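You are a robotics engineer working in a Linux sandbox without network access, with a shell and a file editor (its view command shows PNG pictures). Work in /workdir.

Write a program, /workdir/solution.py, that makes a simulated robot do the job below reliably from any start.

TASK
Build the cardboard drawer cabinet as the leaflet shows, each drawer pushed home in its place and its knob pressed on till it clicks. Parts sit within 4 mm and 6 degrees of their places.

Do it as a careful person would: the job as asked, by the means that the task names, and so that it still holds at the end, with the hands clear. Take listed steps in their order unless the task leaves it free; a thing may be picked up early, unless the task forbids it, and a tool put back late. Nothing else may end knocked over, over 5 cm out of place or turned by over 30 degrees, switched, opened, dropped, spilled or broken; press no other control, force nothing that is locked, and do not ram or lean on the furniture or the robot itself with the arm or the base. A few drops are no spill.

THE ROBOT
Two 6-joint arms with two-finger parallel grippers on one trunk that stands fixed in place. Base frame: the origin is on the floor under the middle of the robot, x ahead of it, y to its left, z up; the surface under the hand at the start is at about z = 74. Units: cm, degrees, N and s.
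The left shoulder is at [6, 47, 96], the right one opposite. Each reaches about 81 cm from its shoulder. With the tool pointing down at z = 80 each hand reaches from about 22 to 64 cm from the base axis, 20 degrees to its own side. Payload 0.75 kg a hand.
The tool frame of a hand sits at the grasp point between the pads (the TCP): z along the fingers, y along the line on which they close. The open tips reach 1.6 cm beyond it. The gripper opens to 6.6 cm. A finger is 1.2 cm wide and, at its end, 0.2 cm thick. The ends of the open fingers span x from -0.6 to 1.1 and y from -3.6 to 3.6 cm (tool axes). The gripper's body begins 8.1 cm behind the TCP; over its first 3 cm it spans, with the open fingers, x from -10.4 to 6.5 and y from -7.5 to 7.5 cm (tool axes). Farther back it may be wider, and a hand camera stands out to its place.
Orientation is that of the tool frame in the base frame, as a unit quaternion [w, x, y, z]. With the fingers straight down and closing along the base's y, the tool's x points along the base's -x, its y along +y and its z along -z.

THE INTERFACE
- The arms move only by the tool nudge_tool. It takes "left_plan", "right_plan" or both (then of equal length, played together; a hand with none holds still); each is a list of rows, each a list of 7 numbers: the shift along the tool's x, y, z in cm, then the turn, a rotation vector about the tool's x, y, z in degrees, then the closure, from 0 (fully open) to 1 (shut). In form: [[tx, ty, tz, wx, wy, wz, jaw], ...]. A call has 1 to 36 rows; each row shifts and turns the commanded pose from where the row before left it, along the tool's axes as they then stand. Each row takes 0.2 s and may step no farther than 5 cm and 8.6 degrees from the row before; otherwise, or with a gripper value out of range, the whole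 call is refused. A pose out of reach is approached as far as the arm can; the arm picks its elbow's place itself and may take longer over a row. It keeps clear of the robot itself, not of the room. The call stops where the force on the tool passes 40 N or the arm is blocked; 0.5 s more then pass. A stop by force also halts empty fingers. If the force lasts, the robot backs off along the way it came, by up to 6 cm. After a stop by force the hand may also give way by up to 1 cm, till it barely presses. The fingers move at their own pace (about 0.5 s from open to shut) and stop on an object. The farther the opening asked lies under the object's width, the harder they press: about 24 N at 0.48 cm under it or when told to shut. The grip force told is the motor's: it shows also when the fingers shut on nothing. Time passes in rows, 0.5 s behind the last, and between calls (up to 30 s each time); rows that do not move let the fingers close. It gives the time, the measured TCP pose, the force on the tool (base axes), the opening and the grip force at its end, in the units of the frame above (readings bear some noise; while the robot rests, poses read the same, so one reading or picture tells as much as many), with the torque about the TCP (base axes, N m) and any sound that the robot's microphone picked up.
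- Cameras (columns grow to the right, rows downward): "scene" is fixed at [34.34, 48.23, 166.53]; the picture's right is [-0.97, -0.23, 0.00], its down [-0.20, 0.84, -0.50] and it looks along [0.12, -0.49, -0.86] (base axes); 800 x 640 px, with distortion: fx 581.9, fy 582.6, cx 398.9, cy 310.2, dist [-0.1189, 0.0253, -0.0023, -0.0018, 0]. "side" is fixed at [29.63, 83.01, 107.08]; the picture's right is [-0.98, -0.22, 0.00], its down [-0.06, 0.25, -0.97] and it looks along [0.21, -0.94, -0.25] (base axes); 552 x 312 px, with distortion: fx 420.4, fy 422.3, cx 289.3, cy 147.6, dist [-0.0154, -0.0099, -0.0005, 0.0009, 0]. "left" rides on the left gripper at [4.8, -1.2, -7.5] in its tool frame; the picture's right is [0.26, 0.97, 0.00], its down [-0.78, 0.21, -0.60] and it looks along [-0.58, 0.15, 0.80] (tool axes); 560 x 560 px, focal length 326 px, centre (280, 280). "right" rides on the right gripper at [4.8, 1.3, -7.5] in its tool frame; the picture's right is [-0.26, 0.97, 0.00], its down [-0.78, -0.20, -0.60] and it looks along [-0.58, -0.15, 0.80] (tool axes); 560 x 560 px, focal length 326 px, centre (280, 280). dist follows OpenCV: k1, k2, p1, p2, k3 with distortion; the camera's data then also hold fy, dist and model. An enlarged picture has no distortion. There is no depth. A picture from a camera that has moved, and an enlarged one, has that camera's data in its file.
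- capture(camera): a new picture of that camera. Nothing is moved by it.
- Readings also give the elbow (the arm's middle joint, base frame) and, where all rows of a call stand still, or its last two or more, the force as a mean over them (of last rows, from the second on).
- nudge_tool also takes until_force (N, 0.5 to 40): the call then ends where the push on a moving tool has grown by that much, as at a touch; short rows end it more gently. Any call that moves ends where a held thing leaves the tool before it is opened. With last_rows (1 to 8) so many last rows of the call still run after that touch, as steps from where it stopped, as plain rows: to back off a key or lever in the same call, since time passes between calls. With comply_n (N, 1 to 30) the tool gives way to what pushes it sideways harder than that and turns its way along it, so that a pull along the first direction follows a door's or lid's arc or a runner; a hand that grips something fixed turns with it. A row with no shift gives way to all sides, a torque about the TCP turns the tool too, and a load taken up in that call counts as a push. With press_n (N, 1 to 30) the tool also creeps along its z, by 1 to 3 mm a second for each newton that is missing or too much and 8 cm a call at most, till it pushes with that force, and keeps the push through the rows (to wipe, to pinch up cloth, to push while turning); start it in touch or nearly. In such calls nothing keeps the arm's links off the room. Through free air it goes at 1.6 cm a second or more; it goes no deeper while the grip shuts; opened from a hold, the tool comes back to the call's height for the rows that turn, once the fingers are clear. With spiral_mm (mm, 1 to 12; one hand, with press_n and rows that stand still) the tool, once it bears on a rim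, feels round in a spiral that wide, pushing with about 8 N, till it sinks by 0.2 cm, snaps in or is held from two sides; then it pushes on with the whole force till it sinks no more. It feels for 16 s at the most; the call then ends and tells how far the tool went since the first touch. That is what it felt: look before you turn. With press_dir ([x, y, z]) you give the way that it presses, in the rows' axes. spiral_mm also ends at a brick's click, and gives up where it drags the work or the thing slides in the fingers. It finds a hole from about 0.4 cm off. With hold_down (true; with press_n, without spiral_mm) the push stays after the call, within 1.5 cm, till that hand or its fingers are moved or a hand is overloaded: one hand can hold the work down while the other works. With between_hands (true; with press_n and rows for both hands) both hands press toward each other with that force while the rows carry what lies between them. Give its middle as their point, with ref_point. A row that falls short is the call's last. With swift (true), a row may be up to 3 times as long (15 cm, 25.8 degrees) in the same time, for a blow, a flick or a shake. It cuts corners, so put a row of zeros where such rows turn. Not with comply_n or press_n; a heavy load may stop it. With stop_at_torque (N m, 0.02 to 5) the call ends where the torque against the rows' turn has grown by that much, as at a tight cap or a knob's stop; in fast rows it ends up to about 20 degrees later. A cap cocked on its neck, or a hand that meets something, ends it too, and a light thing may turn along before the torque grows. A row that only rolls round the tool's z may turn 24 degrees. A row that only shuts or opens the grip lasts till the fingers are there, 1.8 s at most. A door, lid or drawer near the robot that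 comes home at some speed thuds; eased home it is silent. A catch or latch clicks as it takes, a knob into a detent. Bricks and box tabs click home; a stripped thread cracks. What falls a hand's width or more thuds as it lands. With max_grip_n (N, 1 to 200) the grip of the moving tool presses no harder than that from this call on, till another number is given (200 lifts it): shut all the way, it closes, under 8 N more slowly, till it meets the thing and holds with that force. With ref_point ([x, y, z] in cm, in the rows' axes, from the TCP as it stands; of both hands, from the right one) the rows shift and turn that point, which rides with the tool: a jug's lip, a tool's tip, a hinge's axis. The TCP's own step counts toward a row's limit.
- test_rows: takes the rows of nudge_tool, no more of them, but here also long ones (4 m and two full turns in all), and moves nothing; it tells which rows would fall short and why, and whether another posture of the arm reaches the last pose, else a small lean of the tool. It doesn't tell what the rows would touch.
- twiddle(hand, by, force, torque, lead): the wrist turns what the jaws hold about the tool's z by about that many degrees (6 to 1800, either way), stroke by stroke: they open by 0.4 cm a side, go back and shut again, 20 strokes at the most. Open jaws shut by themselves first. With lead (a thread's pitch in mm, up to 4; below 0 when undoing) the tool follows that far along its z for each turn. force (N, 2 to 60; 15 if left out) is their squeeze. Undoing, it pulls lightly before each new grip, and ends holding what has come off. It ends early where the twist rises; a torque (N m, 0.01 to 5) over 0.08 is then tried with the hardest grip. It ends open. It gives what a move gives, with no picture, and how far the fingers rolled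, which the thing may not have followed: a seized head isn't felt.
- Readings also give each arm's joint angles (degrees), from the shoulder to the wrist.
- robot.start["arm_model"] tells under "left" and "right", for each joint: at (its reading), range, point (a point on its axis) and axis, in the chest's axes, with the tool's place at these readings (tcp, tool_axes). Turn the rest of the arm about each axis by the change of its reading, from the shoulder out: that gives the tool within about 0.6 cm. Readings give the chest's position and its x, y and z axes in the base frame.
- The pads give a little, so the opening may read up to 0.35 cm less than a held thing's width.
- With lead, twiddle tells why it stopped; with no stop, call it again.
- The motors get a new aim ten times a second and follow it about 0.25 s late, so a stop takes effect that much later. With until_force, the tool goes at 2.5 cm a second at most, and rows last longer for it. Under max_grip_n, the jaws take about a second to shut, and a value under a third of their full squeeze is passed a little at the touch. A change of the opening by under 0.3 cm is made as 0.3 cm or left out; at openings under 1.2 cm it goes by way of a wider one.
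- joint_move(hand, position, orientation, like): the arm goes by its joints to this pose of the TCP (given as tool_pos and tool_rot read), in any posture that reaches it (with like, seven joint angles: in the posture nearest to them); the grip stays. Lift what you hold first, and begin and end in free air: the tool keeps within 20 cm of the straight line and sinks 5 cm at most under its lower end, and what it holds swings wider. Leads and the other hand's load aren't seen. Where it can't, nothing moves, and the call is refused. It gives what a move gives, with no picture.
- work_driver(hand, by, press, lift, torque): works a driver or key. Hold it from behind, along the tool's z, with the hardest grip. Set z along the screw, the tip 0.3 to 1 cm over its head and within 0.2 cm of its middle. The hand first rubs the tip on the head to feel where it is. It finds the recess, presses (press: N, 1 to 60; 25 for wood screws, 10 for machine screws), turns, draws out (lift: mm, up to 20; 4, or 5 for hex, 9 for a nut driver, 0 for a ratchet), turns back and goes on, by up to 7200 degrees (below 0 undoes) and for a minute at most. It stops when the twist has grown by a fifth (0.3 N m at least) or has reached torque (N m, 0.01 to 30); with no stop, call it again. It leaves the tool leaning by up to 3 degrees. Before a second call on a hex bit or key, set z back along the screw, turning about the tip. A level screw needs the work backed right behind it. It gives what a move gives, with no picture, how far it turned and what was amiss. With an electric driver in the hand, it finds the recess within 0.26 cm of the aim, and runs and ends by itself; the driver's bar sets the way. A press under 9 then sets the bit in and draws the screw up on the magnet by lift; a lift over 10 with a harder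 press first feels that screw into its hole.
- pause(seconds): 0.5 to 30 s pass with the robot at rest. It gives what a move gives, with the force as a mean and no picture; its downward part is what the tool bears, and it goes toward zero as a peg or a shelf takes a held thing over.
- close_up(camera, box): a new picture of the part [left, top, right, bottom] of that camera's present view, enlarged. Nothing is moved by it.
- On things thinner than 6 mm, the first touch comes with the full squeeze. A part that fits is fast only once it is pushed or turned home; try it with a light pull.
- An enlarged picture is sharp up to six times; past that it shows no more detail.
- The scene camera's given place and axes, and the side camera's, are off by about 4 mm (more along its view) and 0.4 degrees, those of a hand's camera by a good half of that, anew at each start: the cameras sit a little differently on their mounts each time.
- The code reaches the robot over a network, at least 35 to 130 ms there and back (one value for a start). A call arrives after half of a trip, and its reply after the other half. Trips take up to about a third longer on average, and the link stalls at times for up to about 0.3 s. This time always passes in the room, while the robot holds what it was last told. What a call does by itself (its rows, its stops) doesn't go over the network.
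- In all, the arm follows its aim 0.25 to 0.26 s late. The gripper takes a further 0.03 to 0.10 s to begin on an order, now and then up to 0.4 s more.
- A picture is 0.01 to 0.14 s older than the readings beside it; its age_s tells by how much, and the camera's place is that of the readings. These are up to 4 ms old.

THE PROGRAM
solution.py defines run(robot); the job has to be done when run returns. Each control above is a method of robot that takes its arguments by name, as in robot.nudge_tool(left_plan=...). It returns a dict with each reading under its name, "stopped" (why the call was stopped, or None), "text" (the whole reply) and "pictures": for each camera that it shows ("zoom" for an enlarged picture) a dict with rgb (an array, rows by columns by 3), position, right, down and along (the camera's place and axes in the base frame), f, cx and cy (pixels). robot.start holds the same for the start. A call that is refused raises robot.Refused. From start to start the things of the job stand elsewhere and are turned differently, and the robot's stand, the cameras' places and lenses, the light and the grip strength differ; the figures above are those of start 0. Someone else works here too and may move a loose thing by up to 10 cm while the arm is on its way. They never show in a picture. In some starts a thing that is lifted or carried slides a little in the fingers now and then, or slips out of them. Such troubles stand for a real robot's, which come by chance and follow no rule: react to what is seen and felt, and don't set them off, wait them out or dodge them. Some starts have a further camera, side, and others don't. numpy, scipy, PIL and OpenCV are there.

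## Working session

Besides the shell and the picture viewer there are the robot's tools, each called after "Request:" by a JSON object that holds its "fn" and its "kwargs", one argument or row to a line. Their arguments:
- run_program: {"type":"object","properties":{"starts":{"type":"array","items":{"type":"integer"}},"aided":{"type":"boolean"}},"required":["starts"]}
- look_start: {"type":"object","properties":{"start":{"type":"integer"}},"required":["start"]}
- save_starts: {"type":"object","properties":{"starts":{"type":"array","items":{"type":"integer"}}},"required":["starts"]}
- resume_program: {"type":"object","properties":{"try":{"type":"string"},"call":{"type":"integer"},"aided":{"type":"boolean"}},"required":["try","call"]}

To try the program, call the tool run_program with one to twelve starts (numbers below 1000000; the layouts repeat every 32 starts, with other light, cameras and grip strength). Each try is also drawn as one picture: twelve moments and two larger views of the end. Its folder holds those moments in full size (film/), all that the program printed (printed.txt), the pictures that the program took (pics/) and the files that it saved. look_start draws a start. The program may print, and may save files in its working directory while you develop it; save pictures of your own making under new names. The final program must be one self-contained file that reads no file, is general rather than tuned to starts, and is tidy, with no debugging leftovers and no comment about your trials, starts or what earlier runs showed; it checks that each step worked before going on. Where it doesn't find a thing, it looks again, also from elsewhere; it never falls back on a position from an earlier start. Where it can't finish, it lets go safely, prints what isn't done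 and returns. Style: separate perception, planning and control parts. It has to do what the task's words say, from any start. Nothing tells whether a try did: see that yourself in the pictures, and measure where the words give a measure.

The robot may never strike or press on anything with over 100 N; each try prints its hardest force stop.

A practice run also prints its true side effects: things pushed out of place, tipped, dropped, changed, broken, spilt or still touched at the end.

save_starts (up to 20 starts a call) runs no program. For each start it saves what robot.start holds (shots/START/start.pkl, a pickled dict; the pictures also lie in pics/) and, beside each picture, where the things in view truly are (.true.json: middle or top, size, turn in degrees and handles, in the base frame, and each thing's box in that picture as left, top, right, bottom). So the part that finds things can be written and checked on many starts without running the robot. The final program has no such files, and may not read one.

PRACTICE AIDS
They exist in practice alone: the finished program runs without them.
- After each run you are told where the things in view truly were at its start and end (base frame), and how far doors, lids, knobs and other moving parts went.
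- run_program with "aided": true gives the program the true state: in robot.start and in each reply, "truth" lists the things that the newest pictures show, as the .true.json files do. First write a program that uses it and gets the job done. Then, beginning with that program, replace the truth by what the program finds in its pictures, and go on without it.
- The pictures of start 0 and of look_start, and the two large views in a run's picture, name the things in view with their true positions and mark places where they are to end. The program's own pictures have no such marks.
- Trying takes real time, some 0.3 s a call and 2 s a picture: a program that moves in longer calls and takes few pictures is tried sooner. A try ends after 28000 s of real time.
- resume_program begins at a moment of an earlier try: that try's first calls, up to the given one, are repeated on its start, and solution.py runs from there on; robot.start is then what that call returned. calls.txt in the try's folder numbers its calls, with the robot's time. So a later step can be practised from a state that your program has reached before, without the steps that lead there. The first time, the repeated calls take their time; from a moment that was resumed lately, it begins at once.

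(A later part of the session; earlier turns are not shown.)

View /workdir/v/leaf.png

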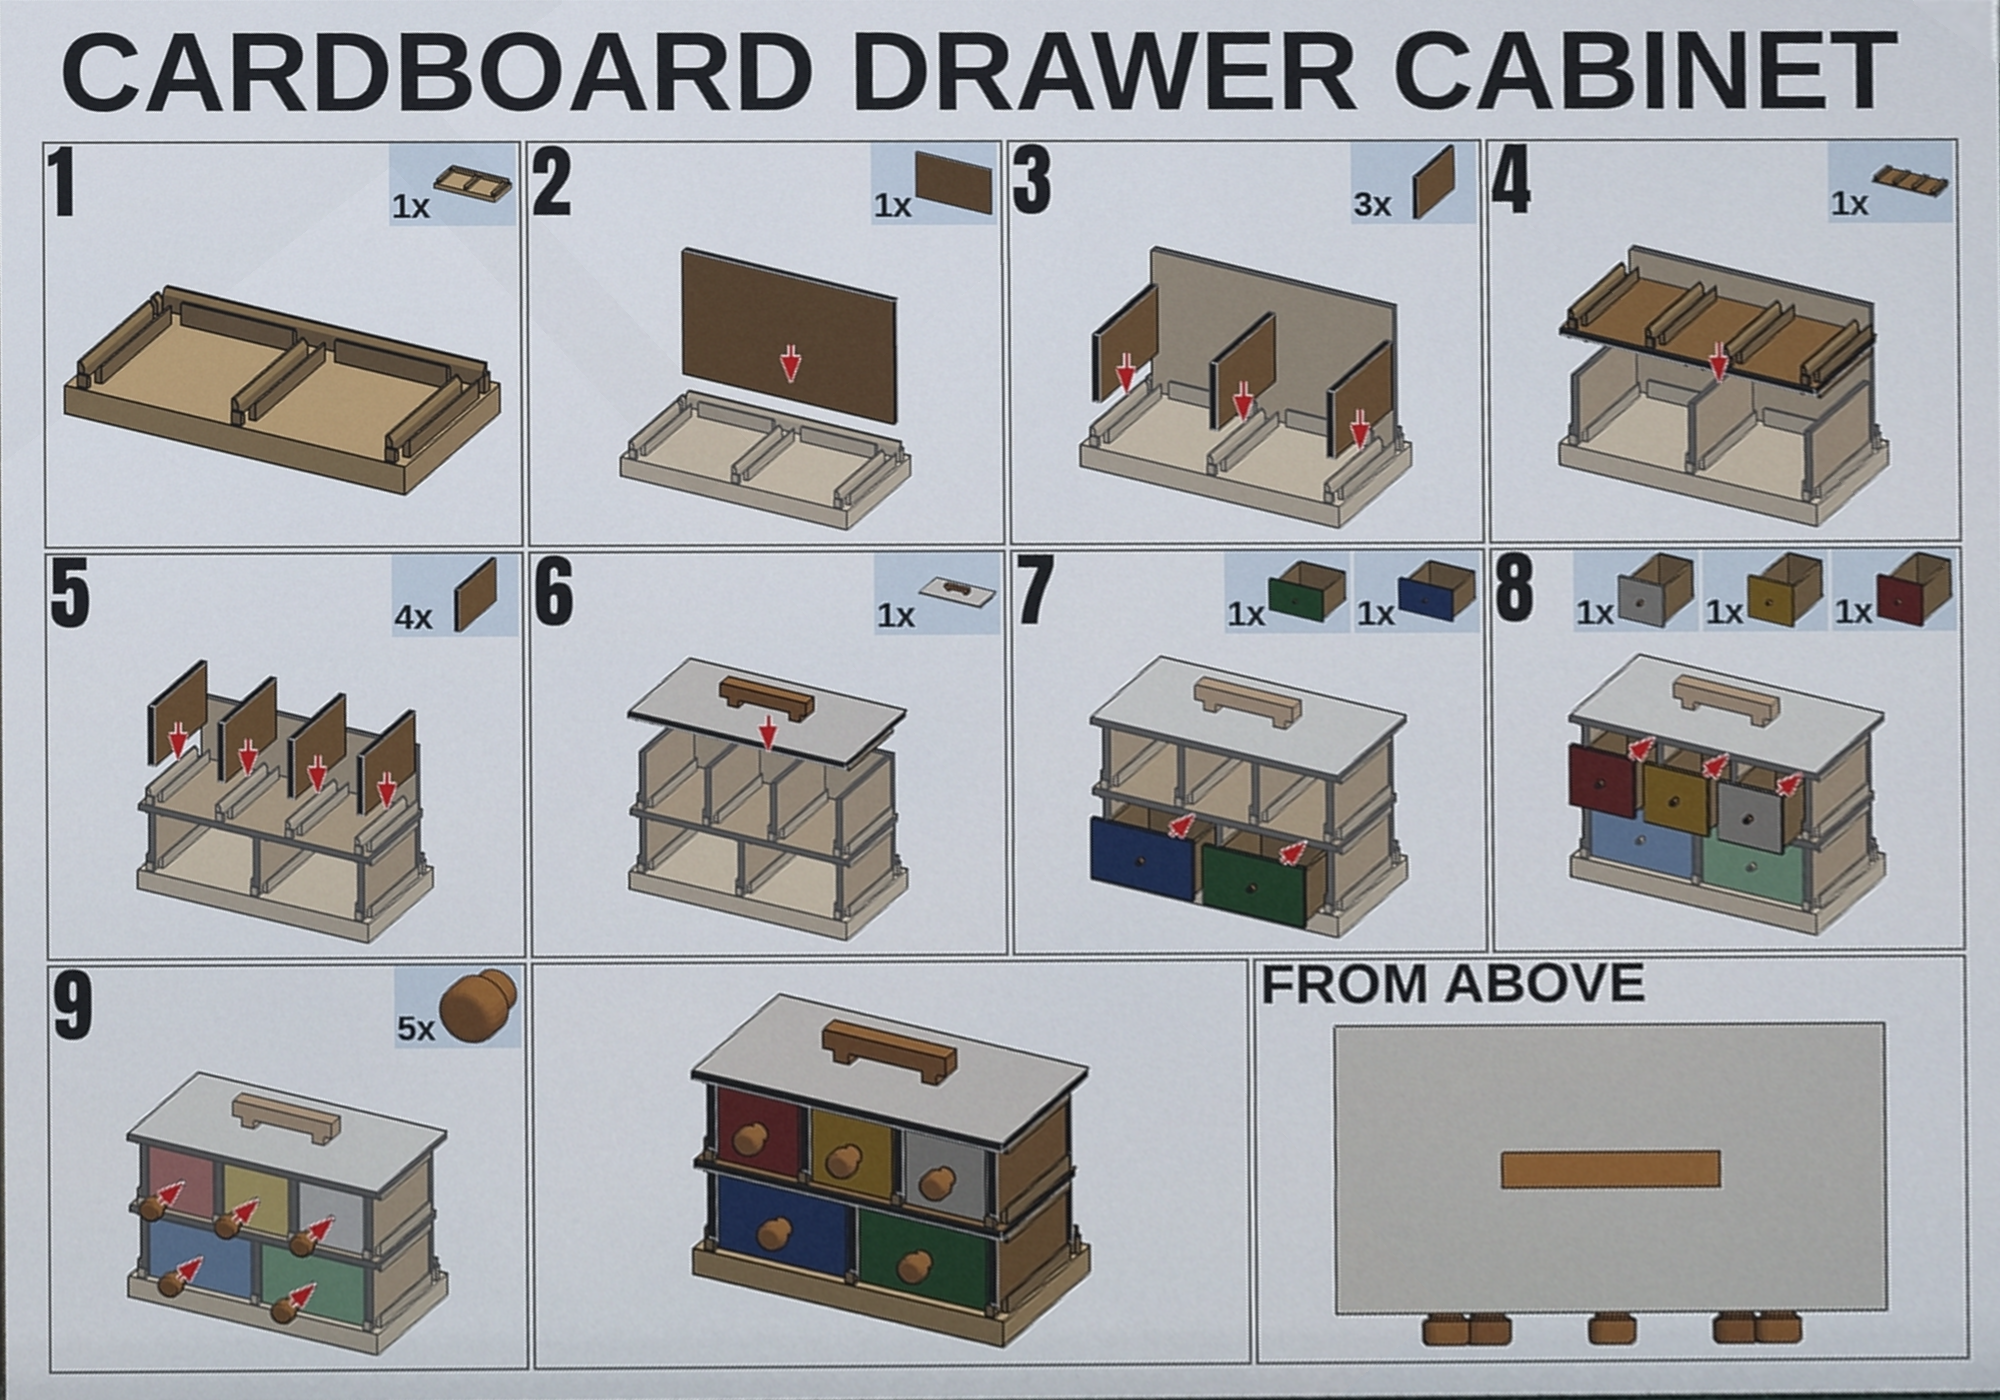

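```bash
cd /workdir; cat > solution.py <<'EOF'
import numpy as np, cv2, pickle, time, os
from scipy.spatial.transform import Rotation as Ro
def pose(r,h):
    q=r[h+'_tool_rot']; return np.array(r[h+'_tool_pos']), Ro.from_quat([q[1],q[2],q[3],q[0]])
def run(robot):
    s = robot.start
    print(os.getcwd(), os.cpu_count())
    h='right'
    p,R=pose(s,h); cp,cR=p.copy(),R
    def go(rows,label,**kw):
        nonlocal cp,cR
        t=time.time()
        r=robot.nudge_tool(**{h+'_plan':rows},**kw)
        for w in rows:
            cp=cp+cR.apply(w[:3]); cR=cR*Ro.from_rotvec(w[3:6],degrees=True)
        p,R=pose(r,h)
        print(label,'t%.1f real %.2f'%(r['time_s'],time.time()-t),p,'err',np.round(p-cp,2),np.round((R*cR.inv()).as_rotvec(degrees=True),1),r[h+'_ft_force'],r[h+'_joint angles'],r['stopped'])
        return r
    Z=[0]*7
    for k in range(3): go([Z],'zero')
    go([[-1,1,0,0,0,0,0]]*8,'xy')
    go([Z]*3,'zero')
    go([[0,0,1,0,0,0,0]]*5,'down')
    go([Z]*3,'zero')
    go([[0,0,-1,0,0,0,0]]*5,'up')
    go([Z]*3,'zero')
    for ax in range(3):
        for sg in (1,-1):
            for k in range(6):
                w=[0]*7; w[ax]=0.1*sg
                go([w],'ax%d %d'%(ax,sg))
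    for ax in range(3,6):
        for sg in (1,-1):
            for k in range(4):
                w=[0]*7; w[ax]=1.0*sg
                go([w],'ax%d %d'%(ax,sg))
    t=time.time(); go([Z]*36,'long')
    for c in ('scene','right','side'):
        t=time.time(); robot.capture(camera=c); print(c,time.time()-t)
    t=time.time(); robot.close_up(camera='right',box=[200,200,300,300]); print('zoom',time.time()-t)
    t=time.time(); robot.close_up(camera='scene',box=[200,200,340,300]); print('zoom',time.time()-t)
    t=time.time(); r=robot.test_rows(right_plan=[[-30,30,0,0,0,0,0]]); print(r['text'],time.time()-t)
    t=time.time(); a=np.random.rand(1000,1000); a@a; print('matmul',time.time()-t)
EOF
```

```text
(no output)
```

Request:
{"fn": "run_program", "kwargs": {
  "starts": [0],
  "aided": true
}}

```text
start 0: the program ran to its end; ended at 65 s after 76 calls; force stops 0; side effects: none; picture: runs/004_start0/film.png
truly, at the start (base frame, cm): cabinet plinth middle [54.2, -1.8, 75.7], turned 26.0 degrees; cabinet wall middle [53.8, 36.9, 77.4], turned -90.0 degrees; cabinet wall middle [53.8, 33.0, 77.4], turned -90.0 degrees; cabinet wall middle [53.8, 29.1, 77.4], turned -90.0 degrees; cabinet wall middle [53.8, 25.2, 77.4], turned -90.0 degrees; cabinet wall middle [53.8, 21.3, 77.4], turned -90.0 degrees; cabinet wall middle [53.8, 17.4, 77.4], turned -90.0 degrees; cabinet wall middle [53.8, 13.5, 77.4], turned -90.0 degrees; cabinet back middle [63.8, 25.2, 80.5], turned -90.0 degrees; cabinet deck middle [64.1, -28.7, 75.8], turned 102.0 degrees; cabinet roof middle [40.7, 25.2, 76.3], turned -90.0 degrees; wide blue drawer middle [50.9, -39.8, 79.1], turned -88.0 degrees; wide green drawer middle [50.4, -27.8, 79.1], turned -88.0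 degrees; narrow red drawer middle [42.6, -34.1, 79.1], turned -88.0 degrees; narrow yellow drawer middle [45.7, -50.2, 78.8], turned -170.0 degrees; narrow white drawer middle [42.3, -23.3, 79.1], turned -127.0 degrees
truly, at the end (base frame, cm): cabinet plinth middle [54.2, -1.8, 75.7], turned 26.0 degrees; cabinet wall middle [53.8, 36.9, 77.4], turned -90.0 degrees; cabinet wall middle [53.8, 33.0, 77.4], turned -90.0 degrees; cabinet wall middle [53.8, 29.1, 77.4], turned -90.0 degrees; cabinet wall middle [53.8, 25.2, 77.4], turned -90.0 degrees; cabinet wall middle [53.8, 21.3, 77.4], turned -90.0 degrees; cabinet wall middle [53.8, 17.4, 77.4], turned -90.0 degrees; cabinet wall middle [53.8, 13.5, 77.4], turned -90.0 degrees; cabinet back middle [63.8, 25.2, 80.5], turned -90.0 degrees; cabinet deck middle [64.1, -28.7, 75.8], turned 102.0 degrees; cabinet roof middle [40.7, 25.2, 76.3], turned -90.0 degrees; wide blue drawer middle [50.9, -39.8, 79.1], turned -88.0 degrees; wide green drawer middle [50.4, -27.8, 79.1], turned -88.0 degrees; narrow red drawer middle [42.6, -34.1, 79.1], turned -88.0 degrees; narrow yellow drawer middle [45.7, -50.2, 78.8], turned -170.0 degrees; narrow white drawer middle [42.3, -23.3, 79.1], turned -127.0 degrees
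13] [-0.1 -0.1 -0.2] [-9.3, -3.4, -4.0] [22.9, 34.9, 0.0, 45.5, 1.1, 103.2, 23.1] None
ax4 1 t47.9 real 0.88 [ 52.23 -27.   102.24] err [-0.08  0.08  0.14] [-0.1  0.  -0.2] [-9.0, -3.9, -3.5] [22.8, 36.0, 0.0, 43.6, 1.5, 104.9, 23.1] None
ax4 -1 t48.7 real 0.85 [ 52.49 -27.01 101.69] err [ 0.18  0.07 -0.41] [-0.2  0.6 -0.2] [8.6, 3.1, 2.6] [22.8, 36.1, 0.0, 44.6, 1.2, 103.6, 23.1] None
ax4 -1 t49.4 real 2.21 [ 52.61 -27.07 101.14] err [ 0.3   0.01 -0.96] [-0.5  1.3 -0.3] [11.7, 4.6, 3.3] [22.8, 35.8, 0.0, 46.1, 0.9, 102.2, 23.1] None
ax4 -1 t50.3 real 1.50 [ 52.56 -27.18 101.11] err [ 0.25 -0.1  -0.99] [-0.6  1.4 -0.2] [11.2, 5.0, 2.8] [22.9, 34.9, 0.0, 47.7, 0.4, 100.8, 23.0] None
ax4 -1 t51.1 real 1.35 [ 52.53 -27.15 101.11] err [ 0.22 -0.07 -0.99] [-0.7  1.4 -0.1] [10.9, 4.1, 3.4] [23.1, 33.9, 0.0, 49.4, 0.0, 99.2, 23.1] None
ax5 1 t51.8 real 1.17 [ 52.58 -27.13 101.1 ] err [ 0.27 -0.05 -1.  ] [-0.4  1.   0.3] [6.8, 2.5, 0.6] [23.1, 33.6, 0.0, 50.0, 0.0, 98.4, 23.6] None
ax5 1 t52.6 real 1.44 [ 52.51 -27.13 101.23] err [ 0.2  -0.05 -0.87] [-0.4  0.9  0.2] [10.9, 5.7, 2.8] [23.1, 33.2, 0.0, 50.3, 0.0, 98.3, 24.8] None
ax5 1 t53.4 real 1.25 [ 52.5  -27.12 101.24] err [ 0.19 -0.04 -0.86] [-0.4  0.9  0.3] [6.2, 2.6, -0.1] [23.1, 33.2, 0.0, 50.4, 0.1, 98.3, 25.7] None
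ax5 1 t54.1 real 1.25 [ 52.52 -27.17 101.26] err [ 0.21 -0.09 -0.84] [-0.5  0.8 -0.1] [9.0, 3.4, 2.1] [23.1, 33.2, 0.0, 50.4, -0.1, 98.3, 27.0] None
ax5 -1 t54.9 real 2.87 [ 52.51 -27.16 101.26] err [ 0.2  -0.08 -0.84] [-0.5  0.8 -0.4] [10.0, 3.1, 1.8] [23.1, 33.2, 0.0, 50.4, -0.1, 98.3, 26.3] None
ax5 -1 t55.6 real 1.32 [ 52.5  -27.16 101.27] err [ 0.19 -0.08 -0.83] [-0.5  0.8 -0.3] [8.7, 3.9, 2.7] [23.1, 33.2, 0.0, 50.4, -0.1, 98.3, 25.3] None
ax5 -1 t56.4 real 1.36 [ 52.5  -27.17 101.26] err [ 0.19 -0.09 -0.84] [-0.4  0.8 -0.3] [2.0, 0.7, -1.4] [23.1, 33.1, 0.0, 50.4, 0.0, 98.3, 24.3] None
ax5 -1 t57.2 real 1.18 [ 52.5  -27.17 101.27] err [ 0.19 -0.09 -0.83] [-0.5  0.8 -0.5] [1.6, 0.6, -1.4] [23.1, 33.1, 0.0, 50.4, 0.0, 98.3, 23.4] None
long t64.9 real 10.19 [ 52.49 -27.15 101.45] err [ 0.18 -0.07 -0.65] [-0.3  0.7 -0.5] [2.7, 1.1, -1.1] [23.1, 33.0, 0.0, 50.3, 0.0, 98.4, 23.4] None
scene 2.4523746967315674
right 0.9219632148742676
side 0.687103271484375
zoom 0.7988677024841309
zoom 1.38625168800354
right hand would fall short: row 1 (row 1: the arm is stretched; short by 38.4 cm and 0.0 degrees; no clear posture reaches the last pose from here) 0.5059678554534912
matmul 0.11205315589904785
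```

```bash
cd /workdir; d=$(ls -d runs/* | tail -1); cat $d/printed.txt
```

```text
/workdir/runs/004_start0 2
zero t0.8 real 0.76 [ 44.33 -35.1  102.26] err [0. 0. 0.] [0. 0. 0.] [-0.1, 0.1, 0.3] [17.3, 9.0, 0.0, 85.7, -0.1, 86.3, 17.1] None
zero t1.6 real 1.12 [ 44.33 -35.1  102.26] err [0. 0. 0.] [0. 0. 0.] [-0.5, -0.3, -0.7] [17.3, 9.0, 0.0, 85.7, -0.1, 86.3, 17.1] None
zero t2.3 real 0.76 [ 44.33 -35.1  102.26] err [0. 0. 0.] [0. 0. 0.] [0.2, -0.6, 0.0] [17.3, 9.0, 0.0, 85.7, -0.1, 86.3, 17.1] None
xy t4.5 real 2.01 [ 52.21 -27.14 102.22] err [-0.1  -0.06  0.12] [-0.1  0.1  0.1] [-9.2, -3.1, -3.9] [23.3, 32.0, 0.0, 50.5, -0.1, 98.5, 23.1] None
zero t5.6 real 1.11 [ 52.24 -27.12 102.24] err [-0.07 -0.04  0.14] [-0.1  0.1  0. ] [-8.0, -3.2, -3.5] [23.3, 32.1, 0.0, 50.3, -0.1, 98.6, 23.1] None
down t7.2 real 3.12 [ 52.51 -27.04  97.23] err [0.27 0.07 0.13] [-0.1  0.1  0. ] [4.5, 1.9, 2.2] [23.3, 32.2, 0.0, 59.8, -0.1, 89.1, 23.1] None
zero t8.4 real 1.47 [ 52.44 -27.05  97.03] err [ 0.2   0.06 -0.07] [-0.2  0.3  0. ] [4.5, 1.9, 2.2] [23.3, 32.2, 0.0, 60.2, -0.1, 88.9, 23.1] None
up t9.9 real 1.51 [ 52.24 -27.1  101.98] err [-0.07 -0.02 -0.12] [-0.2  0.2  0. ] [-6.7, -4.0, -3.1] [23.3, 32.1, 0.0, 50.9, -0.1, 98.3, 23.1] None
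zero t11.1 real 1.56 [ 52.24 -27.1  102.02] err [-0.07 -0.02 -0.08] [-0.2  0.2  0. ] [-7.8, -2.8, -3.3] [23.3, 32.1, 0.0, 50.8, -0.1, 98.4, 23.1] None
ax0 1 t11.9 real 1.69 [ 52.24 -27.1  102.02] err [ 0.03 -0.02 -0.08] [-0.2  0.2  0. ] [1.6, -0.5, -0.3] [23.3, 32.1, 0.0, 50.7, -0.1, 98.4, 23.1] None
ax0 1 t12.6 real 1.37 [ 52.24 -27.1  102.02] err [ 0.13 -0.02 -0.08] [-0.2  0.2  0. ] [-0.1, 0.2, -0.4] [23.3, 32.1, 0.0, 50.7, -0.1, 98.4, 23.1] None
ax0 1 t13.4 real 0.81 [ 52.22 -27.12 101.82] err [ 0.21 -0.03 -0.28] [-0.2  0.3  0. ] [6.2, 2.6, 2.0] [23.3, 32.1, 0.0, 51.1, -0.1, 98.2, 23.1] None
ax0 1 t14.2 real 0.71 [ 52.17 -27.07 101.8 ] err [ 0.26  0.02 -0.31] [-0.3  0.3  0. ] [5.1, 2.5, 1.1] [23.4, 32.1, 0.0, 51.2, -0.1, 98.2, 23.2] None
ax0 1 t14.9 real 0.71 [ 52.07 -27.07 101.55] err [ 0.26  0.02 -0.56] [-0.5  0.8  0. ] [8.5, 3.4, 3.3] [23.4, 32.1, 0.0, 51.6, -0.1, 98.1, 23.2] None
ax0 1 t15.7 real 0.70 [ 52.04 -27.1  101.5 ] err [ 0.33 -0.01 -0.61] [-0.5  0.8  0. ] [8.2, 3.2, 3.4] [23.4, 32.1, 0.0, 51.8, -0.1, 98.0, 23.2] None
ax0 -1 t16.4 real 1.09 [ 52.03 -27.1  101.5 ] err [ 0.22 -0.01 -0.61] [-0.5  0.8  0. ] [8.8, 3.6, 2.4] [23.4, 32.1, 0.0, 51.8, -0.1, 98.0, 23.2] None
ax0 -1 t17.2 real 1.73 [ 52.03 -27.1  101.51] err [ 0.12 -0.01 -0.6 ] [-0.5  0.8  0. ] [-4.5, -2.0, -3.3] [23.4, 32.0, 0.0, 51.8, -0.1, 98.0, 23.2] None
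ax0 -1 t17.9 real 1.00 [ 52.04 -27.09 101.53] err [ 0.03 -0.   -0.57] [-0.5  0.8  0. ] [-4.6, -1.9, -3.3] [23.4, 32.0, 0.0, 51.8, -0.1, 98.0, 23.2] None
ax0 -1 t18.7 real 0.94 [ 52.13 -27.05 101.77] err [ 0.02  0.03 -0.33] [-0.3  0.5  0. ] [-6.7, -2.7, -3.1] [23.4, 32.0, 0.0, 51.4, -0.1, 98.1, 23.2] None
ax0 -1 t19.5 real 0.89 [ 52.24 -27.03 102.2 ] err [0.03 0.05 0.1 ] [-0.1  0.1  0. ] [-9.1, -3.5, -4.3] [23.4, 32.1, 0.0, 50.4, -0.1, 98.6, 23.2] None
ax0 -1 t20.2 real 1.12 [ 52.24 -27.02 102.2 ] err [-0.07  0.06  0.1 ] [-0.1  0.1  0. ] [-9.0, -3.1, -3.4] [23.4, 32.1, 0.0, 50.3, -0.1, 98.6, 23.2] None
ax1 1 t21.0 real 0.85 [ 52.26 -27.02 102.2 ] err [-0.05 -0.04  0.1 ] [-0.1  0.1  0. ] [-9.2, -3.8, -3.5] [23.4, 32.2, 0.0, 50.2, -0.1, 98.7, 23.2] None
ax1 1 t21.8 real 0.90 [ 52.32 -26.99 102.18] err [ 0.01 -0.11  0.08] [-0.1  0.1  0. ] [-9.6, -3.2, -3.2] [23.4, 32.3, 0.0, 50.0, -0.1, 98.7, 23.2] None
ax1 1 t22.5 real 1.70 [ 52.37 -26.96 102.2 ] err [ 0.06 -0.18  0.1 ] [-0.1  0.1  0. ] [-9.0, -4.3, -3.9] [23.4, 32.5, 0.0, 49.7, -0.1, 98.9, 23.3] None
ax1 1 t23.3 real 0.93 [ 52.31 -26.83 102.23] err [-0.   -0.15  0.13] [-0.1  0.1  0. ] [-7.1, -3.0, -2.0] [23.6, 32.5, 0.0, 49.6, -0.1, 98.9, 23.4] None
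ax1 1 t24.1 real 1.04 [ 52.33 -26.78 102.16] err [ 0.02 -0.2   0.06] [-0.1  0.1  0. ] [-9.2, -4.3, -3.6] [23.6, 32.7, 0.0, 49.5, -0.1, 98.9, 23.4] None
ax1 1 t24.8 real 1.12 [ 52.34 -26.63 102.18] err [ 0.03 -0.15  0.08] [-0.1  0.1  0.1] [-8.8, -3.5, -4.5] [23.8, 32.9, 0.0, 49.1, -0.1, 99.1, 23.6] None
ax1 -1 t25.6 real 1.11 [ 52.34 -26.62 102.18] err [ 0.03 -0.04  0.08] [-0.1  0.1  0.1] [-6.0, -2.7, -1.8] [23.8, 32.9, 0.0, 49.1, -0.1, 99.1, 23.6] None
ax1 -1 t26.4 real 1.16 [ 52.35 -26.62 102.19] err [0.04 0.06 0.09] [-0.1  0.1  0.1] [-3.6, -2.2, -1.0] [23.8, 32.9, 0.0, 49.0, -0.1, 99.1, 23.6] None
ax1 -1 t27.1 real 1.13 [ 52.35 -26.62 102.18] err [0.04 0.16 0.08] [-0.1  0.1  0.1] [-3.0, -1.2, -1.5] [23.8, 32.9, 0.0, 49.0, -0.1, 99.1, 23.6] None
ax1 -1 t27.9 real 1.78 [ 52.4  -26.78 102.09] err [ 0.09  0.1  -0.01] [-0.2  0.2  0. ] [3.8, 2.4, 3.4] [23.6, 32.9, 0.0, 49.2, -0.1, 99.1, 23.5] None
ax1 -1 t28.6 real 1.16 [ 52.4  -26.86 102.02] err [ 0.09  0.12 -0.08] [-0.2  0.3  0. ] [5.8, 3.2, 3.2] [23.5, 32.9, 0.0, 49.4, -0.1, 99.0, 23.4] None
ax1 -1 t29.4 real 1.10 [ 52.42 -26.95 101.95] err [ 0.11  0.13 -0.15] [-0.3  0.3  0. ] [5.4, 2.5, 3.5] [23.4, 32.9, 0.0, 49.5, -0.1, 99.0, 23.3] None
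ax2 1 t30.2 real 1.06 [ 52.4  -26.95 101.75] err [ 0.09  0.14 -0.25] [-0.3  0.3  0. ] [5.7, 3.4, 2.3] [23.4, 32.9, 0.0, 49.9, -0.1, 98.6, 23.3] None
ax2 1 t30.9 real 0.81 [ 52.44 -26.95 101.57] err [ 0.13  0.14 -0.33] [-0.3  0.6  0. ] [6.3, 3.7, 2.4] [23.4, 32.9, 0.0, 50.2, -0.1, 98.4, 23.3] None
ax2 1 t31.7 real 0.91 [ 52.43 -26.96 101.37] err [ 0.12  0.13 -0.43] [-0.3  0.6 -0.1] [8.5, 3.2, 3.1] [23.4, 32.9, 0.0, 50.6, -0.1, 98.0, 23.3] None
ax2 1 t32.5 real 1.32 [ 52.43 -26.96 101.36] err [ 0.12  0.13 -0.34] [-0.3  0.6 -0.1] [7.5, 3.0, 2.9] [23.4, 32.9, 0.0, 50.7, -0.1, 98.0, 23.3] None
ax2 1 t33.2 real 1.78 [ 52.45 -26.95 101.29] err [ 0.14  0.14 -0.31] [-0.3  0.6 -0.1] [6.1, 3.2, 3.5] [23.4, 32.9, 0.0, 50.8, -0.1, 97.8, 23.3] None
ax2 1 t34.0 real 1.15 [ 52.46 -26.94 101.24] err [ 0.16  0.15 -0.26] [-0.3  0.6 -0.1] [7.2, 3.4, 2.8] [23.4, 32.9, 0.0, 51.0, -0.1, 97.7, 23.3] None
ax2 -1 t34.7 real 0.96 [ 52.43 -26.95 101.24] err [ 0.12  0.14 -0.36] [-0.3  0.6 -0.1] [-3.8, -1.4, -2.0] [23.4, 32.8, 0.0, 51.0, -0.1, 97.7, 23.3] None
ax2 -1 t35.5 real 1.11 [ 52.44 -26.95 101.26] err [ 0.13  0.14 -0.44] [-0.3  0.6 -0.1] [-4.3, -1.4, -2.8] [23.4, 32.8, 0.0, 51.0, -0.1, 97.7, 23.3] None
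ax2 -1 t36.3 real 1.03 [ 52.41 -26.97 101.35] err [ 0.1   0.12 -0.45] [-0.3  0.6 -0.1] [-5.4, -3.0, -3.6] [23.4, 32.8, 0.0, 50.8, -0.1, 98.0, 23.3] None
ax2 -1 t37.0 real 0.97 [ 52.37 -27.   101.42] err [ 0.06  0.09 -0.48] [-0.5  0.6 -0.1] [-4.5, -2.1, -2.1] [23.4, 32.8, 0.0, 50.6, -0.1, 98.2, 23.3] None
ax2 -1 t37.8 real 1.07 [ 52.37 -27.   101.48] err [ 0.06  0.09 -0.52] [-0.5  0.6 -0.1] [-5.2, -2.3, -3.1] [23.4, 32.8, 0.0, 50.5, -0.1, 98.3, 23.3] None
ax2 -1 t38.5 real 2.21 [ 52.32 -27.   101.59] err [ 0.01  0.08 -0.51] [-0.5  0.7 -0.1] [-4.4, -0.7, -2.5] [23.4, 32.8, 0.0, 50.3, -0.1, 98.6, 23.3] None
ax3 1 t39.3 real 1.38 [ 52.35 -27.23 101.9 ] err [ 0.04 -0.15 -0.2 ] [-0.   0.5 -0.2] [-7.9, -3.1, -3.8] [23.4, 32.8, 0.0, 49.7, -0.8, 99.2, 23.3] None
ax3 1 t40.1 real 1.11 [ 52.32 -27.19 101.94] err [ 0.01 -0.11 -0.16] [ 0.1  0.1 -0.1] [-6.3, -2.3, -4.5] [23.8, 32.8, 0.0, 49.7, -1.8, 99.3, 23.5] None
ax3 1 t40.9 real 0.84 [ 52.26 -27.09 102.23] err [-0.05 -0.01  0.13] [ 0.4  0.  -0. ] [-8.9, -3.5, -3.3] [24.2, 33.1, 0.0, 48.6, -2.5, 100.3, 23.7] None
ax3 1 t41.6 real 0.89 [ 52.38 -27.11 102.21] err [ 0.07 -0.03  0.11] [ 0.1 -0.1  0.1] [-8.6, -4.6, -4.1] [24.6, 33.7, 0.0, 47.7, -3.6, 100.9, 23.7] None
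ax3 -1 t42.4 real 1.06 [ 52.32 -26.98 102.22] err [0.01 0.1  0.12] [-0.2  0.1  0.2] [-3.6, -2.0, -1.1] [24.5, 33.7, 0.0, 47.7, -2.9, 101.0, 23.7] None
ax3 -1 t43.1 real 0.98 [ 52.44 -26.97 101.88] err [ 0.13  0.11 -0.22] [-0.6  0.2  0.1] [6.2, 3.0, 2.5] [24.2, 33.7, 0.0, 48.3, -2.3, 100.1, 23.6] None
ax3 -1 t43.9 real 1.89 [ 52.5  -27.06 101.59] err [ 0.19  0.02 -0.51] [-0.6  0.6 -0. ] [8.7, 3.0, 3.1] [23.7, 33.7, 0.0, 48.8, -1.2, 99.6, 23.3] None
ax3 -1 t44.7 real 1.02 [ 52.47 -27.02 101.15] err [ 0.16  0.06 -0.95] [-0.8  1.  -0.1] [11.4, 4.3, 3.5] [23.4, 33.6, 0.0, 49.9, -0.2, 98.7, 23.2] None
ax4 1 t45.6 real 1.60 [ 52.36 -27.02 101.68] err [ 0.05  0.06 -0.42] [-0.7  0.3 -0.1] [-6.0, -2.1, -2.4] [23.4, 33.5, 0.0, 49.0, -0.1, 99.8, 23.2] None
ax4 1 t46.4 real 1.08 [ 52.29 -27.03 102.19] err [-0.02  0.05  0.09] [-0.  -0.2 -0.1] [-10.3, -4.8, -4.2] [23.1, 34.0, 0.0, 47.2, 0.7, 101.5, 23.2] None
ax4 1 t47.1 real 1.08 [ 52.27 -27.08 102.23] err [-0.04  0.    0.13] [-0.1 -0.1 -0.2] [-9.3, -3.4, -4.0] [22.9, 34.9, 0.0, 45.5, 1.1, 103.2, 23.1] None
ax4 1 t47.9 real 0.88 [ 52.23 -27.   102.24] err [-0.08  0.08  0.14] [-0.1  0.  -0.2] [-9.0, -3.9, -3.5] [22.8, 36.0, 0.0, 43.6, 1.5, 104.9, 23.1] None
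ax4 -1 t48.7 real 0.85 [ 52.49 -27.01 101.69] err [ 0.18  0.07 -0.41] [-0.2  0.6 -0.2] [8.6, 3.1, 2.6] [22.8, 36.1, 0.0, 44.6, 1.2, 103.6, 23.1] None
ax4 -1 t49.4 real 2.21 [ 52.61 -27.07 101.14] err [ 0.3   0.01 -0.96] [-0.5  1.3 -0.3] [11.7, 4.6, 3.3] [22.8, 35.8, 0.0, 46.1, 0.9, 102.2, 23.1] None
ax4 -1 t50.3 real 1.50 [ 52.56 -27.18 101.11] err [ 0.25 -0.1  -0.99] [-0.6  1.4 -0.2] [11.2, 5.0, 2.8] [22.9, 34.9, 0.0, 47.7, 0.4, 100.8, 23.0] None
ax4 -1 t51.1 real 1.35 [ 52.53 -27.15 101.11] err [ 0.22 -0.07 -0.99] [-0.7  1.4 -0.1] [10.9, 4.1, 3.4] [23.1, 33.9, 0.0, 49.4, 0.0, 99.2, 23.1] None
ax5 1 t51.8 real 1.17 [ 52.58 -27.13 101.1 ] err [ 0.27 -0.05 -1.  ] [-0.4  1.   0.3] [6.8, 2.5, 0.6] [23.1, 33.6, 0.0, 50.0, 0.0, 98.4, 23.6] None
ax5 1 t52.6 real 1.44 [ 52.51 -27.13 101.23] err [ 0.2  -0.05 -0.87] [-0.4  0.9  0.2] [10.9, 5.7, 2.8] [23.1, 33.2, 0.0, 50.3, 0.0, 98.3, 24.8] None
ax5 1 t53.4 real 1.25 [ 52.5  -27.12 101.24] err [ 0.19 -0.04 -0.86] [-0.4  0.9  0.3] [6.2, 2.6, -0.1] [23.1, 33.2, 0.0, 50.4, 0.1, 98.3, 25.7] None
ax5 1 t54.1 real 1.25 [ 52.52 -27.17 101.26] err [ 0.21 -0.09 -0.84] [-0.5  0.8 -0.1] [9.0, 3.4, 2.1] [23.1, 33.2, 0.0, 50.4, -0.1, 98.3, 27.0] None
ax5 -1 t54.9 real 2.87 [ 52.51 -27.16 101.26] err [ 0.2  -0.08 -0.84] [-0.5  0.8 -0.4] [10.0, 3.1, 1.8] [23.1, 33.2, 0.0, 50.4, -0.1, 98.3, 26.3] None
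ax5 -1 t55.6 real 1.32 [ 52.5  -27.16 101.27] err [ 0.19 -0.08 -0.83] [-0.5  0.8 -0.3] [8.7, 3.9, 2.7] [23.1, 33.2, 0.0, 50.4, -0.1, 98.3, 25.3] None
ax5 -1 t56.4 real 1.36 [ 52.5  -27.17 101.26] err [ 0.19 -0.09 -0.84] [-0.4  0.8 -0.3] [2.0, 0.7, -1.4] [23.1, 33.1, 0.0, 50.4, 0.0, 98.3, 24.3] None
ax5 -1 t57.2 real 1.18 [ 52.5  -27.17 101.27] err [ 0.19 -0.09 -0.83] [-0.5  0.8 -0.5] [1.6, 0.6, -1.4] [23.1, 33.1, 0.0, 50.4, 0.0, 98.3, 23.4] None
long t64.9 real 10.19 [ 52.49 -27.15 101.45] err [ 0.18 -0.07 -0.65] [-0.3  0.7 -0.5] [2.7, 1.1, -1.1] [23.1, 33.0, 0.0, 50.3, 0.0, 98.4, 23.4] None
scene 2.4523746967315674
right 0.9219632148742676
side 0.687103271484375
zoom 0.7988677024841309
zoom 1.38625168800354
right hand would fall short: row 1 (row 1: the arm is stretched; short by 38.4 cm and 0.0 degrees; no clear posture reaches the last pose from here) 0.5059678554534912
matmul 0.11205315589904785
```

```bash
cd /workdir; cat > solution.py <<'EOF'
import numpy as np, cv2, pickle, time, os
def proj(p,X):
    d=np.array(X,float)-p['position']; z=d@p['along']; x=d@p['right']/z; y=d@p['down']/z
    k=p.get('dist',np.zeros(5)); r2=x*x+y*y; s=1+k[0]*r2+k[1]*r2*r2
    return p['f']*x*s+p['cx'],p.get('fy',p['f'])*y*s+p['cy'],z
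def run(robot):
    s = robot.start
    print('begin',time.time(),list(s['pictures']))
    out={'truth':s['truth']}
    T={t['name']:t for t in s['truth']}
    def cu(cam,X,width,name):
        if cam not in s['pictures']: return
        p=s['pictures'][cam]; H,W=p['rgb'].shape[:2]
        u,v,z=proj(p,X); w=max(width*p['f']/z,W/6); h=w*H/W
        u=np.clip(u,w/2,W-w/2); v=np.clip(v,h/2,H-h/2)
        r=robot.close_up(camera=cam,box=[int(u-w/2),int(v-h/2),int(u+w/2),int(v+h/2)])
        out[name]=r['pictures']['zoom']
        cv2.imwrite(name+'.png',out[name]['rgb'][:,:,::-1])
    for cam in ('scene','side'):
        cu(cam,T['cabinet plinth']['centre'],25,cam+'_plinth')
        cu(cam,T['cabinet deck']['centre'],25,cam+'_deck')
        cu(cam,T['narrow red drawer']['centre'],25,cam+'_drawers')
        cu(cam,T['cabinet roof']['centre'],25,cam+'_roof')
        c=np.array(T['cabinet back']['centre'])
        cu(cam,c+[-6,4,-2],25,cam+'_walls')
    cu('scene',c+[15,-35,5],55,'leaf')
    pickle.dump(out,open('out.pkl','wb'))
    print('end',time.time())
EOF
```

```text
(no output)
```

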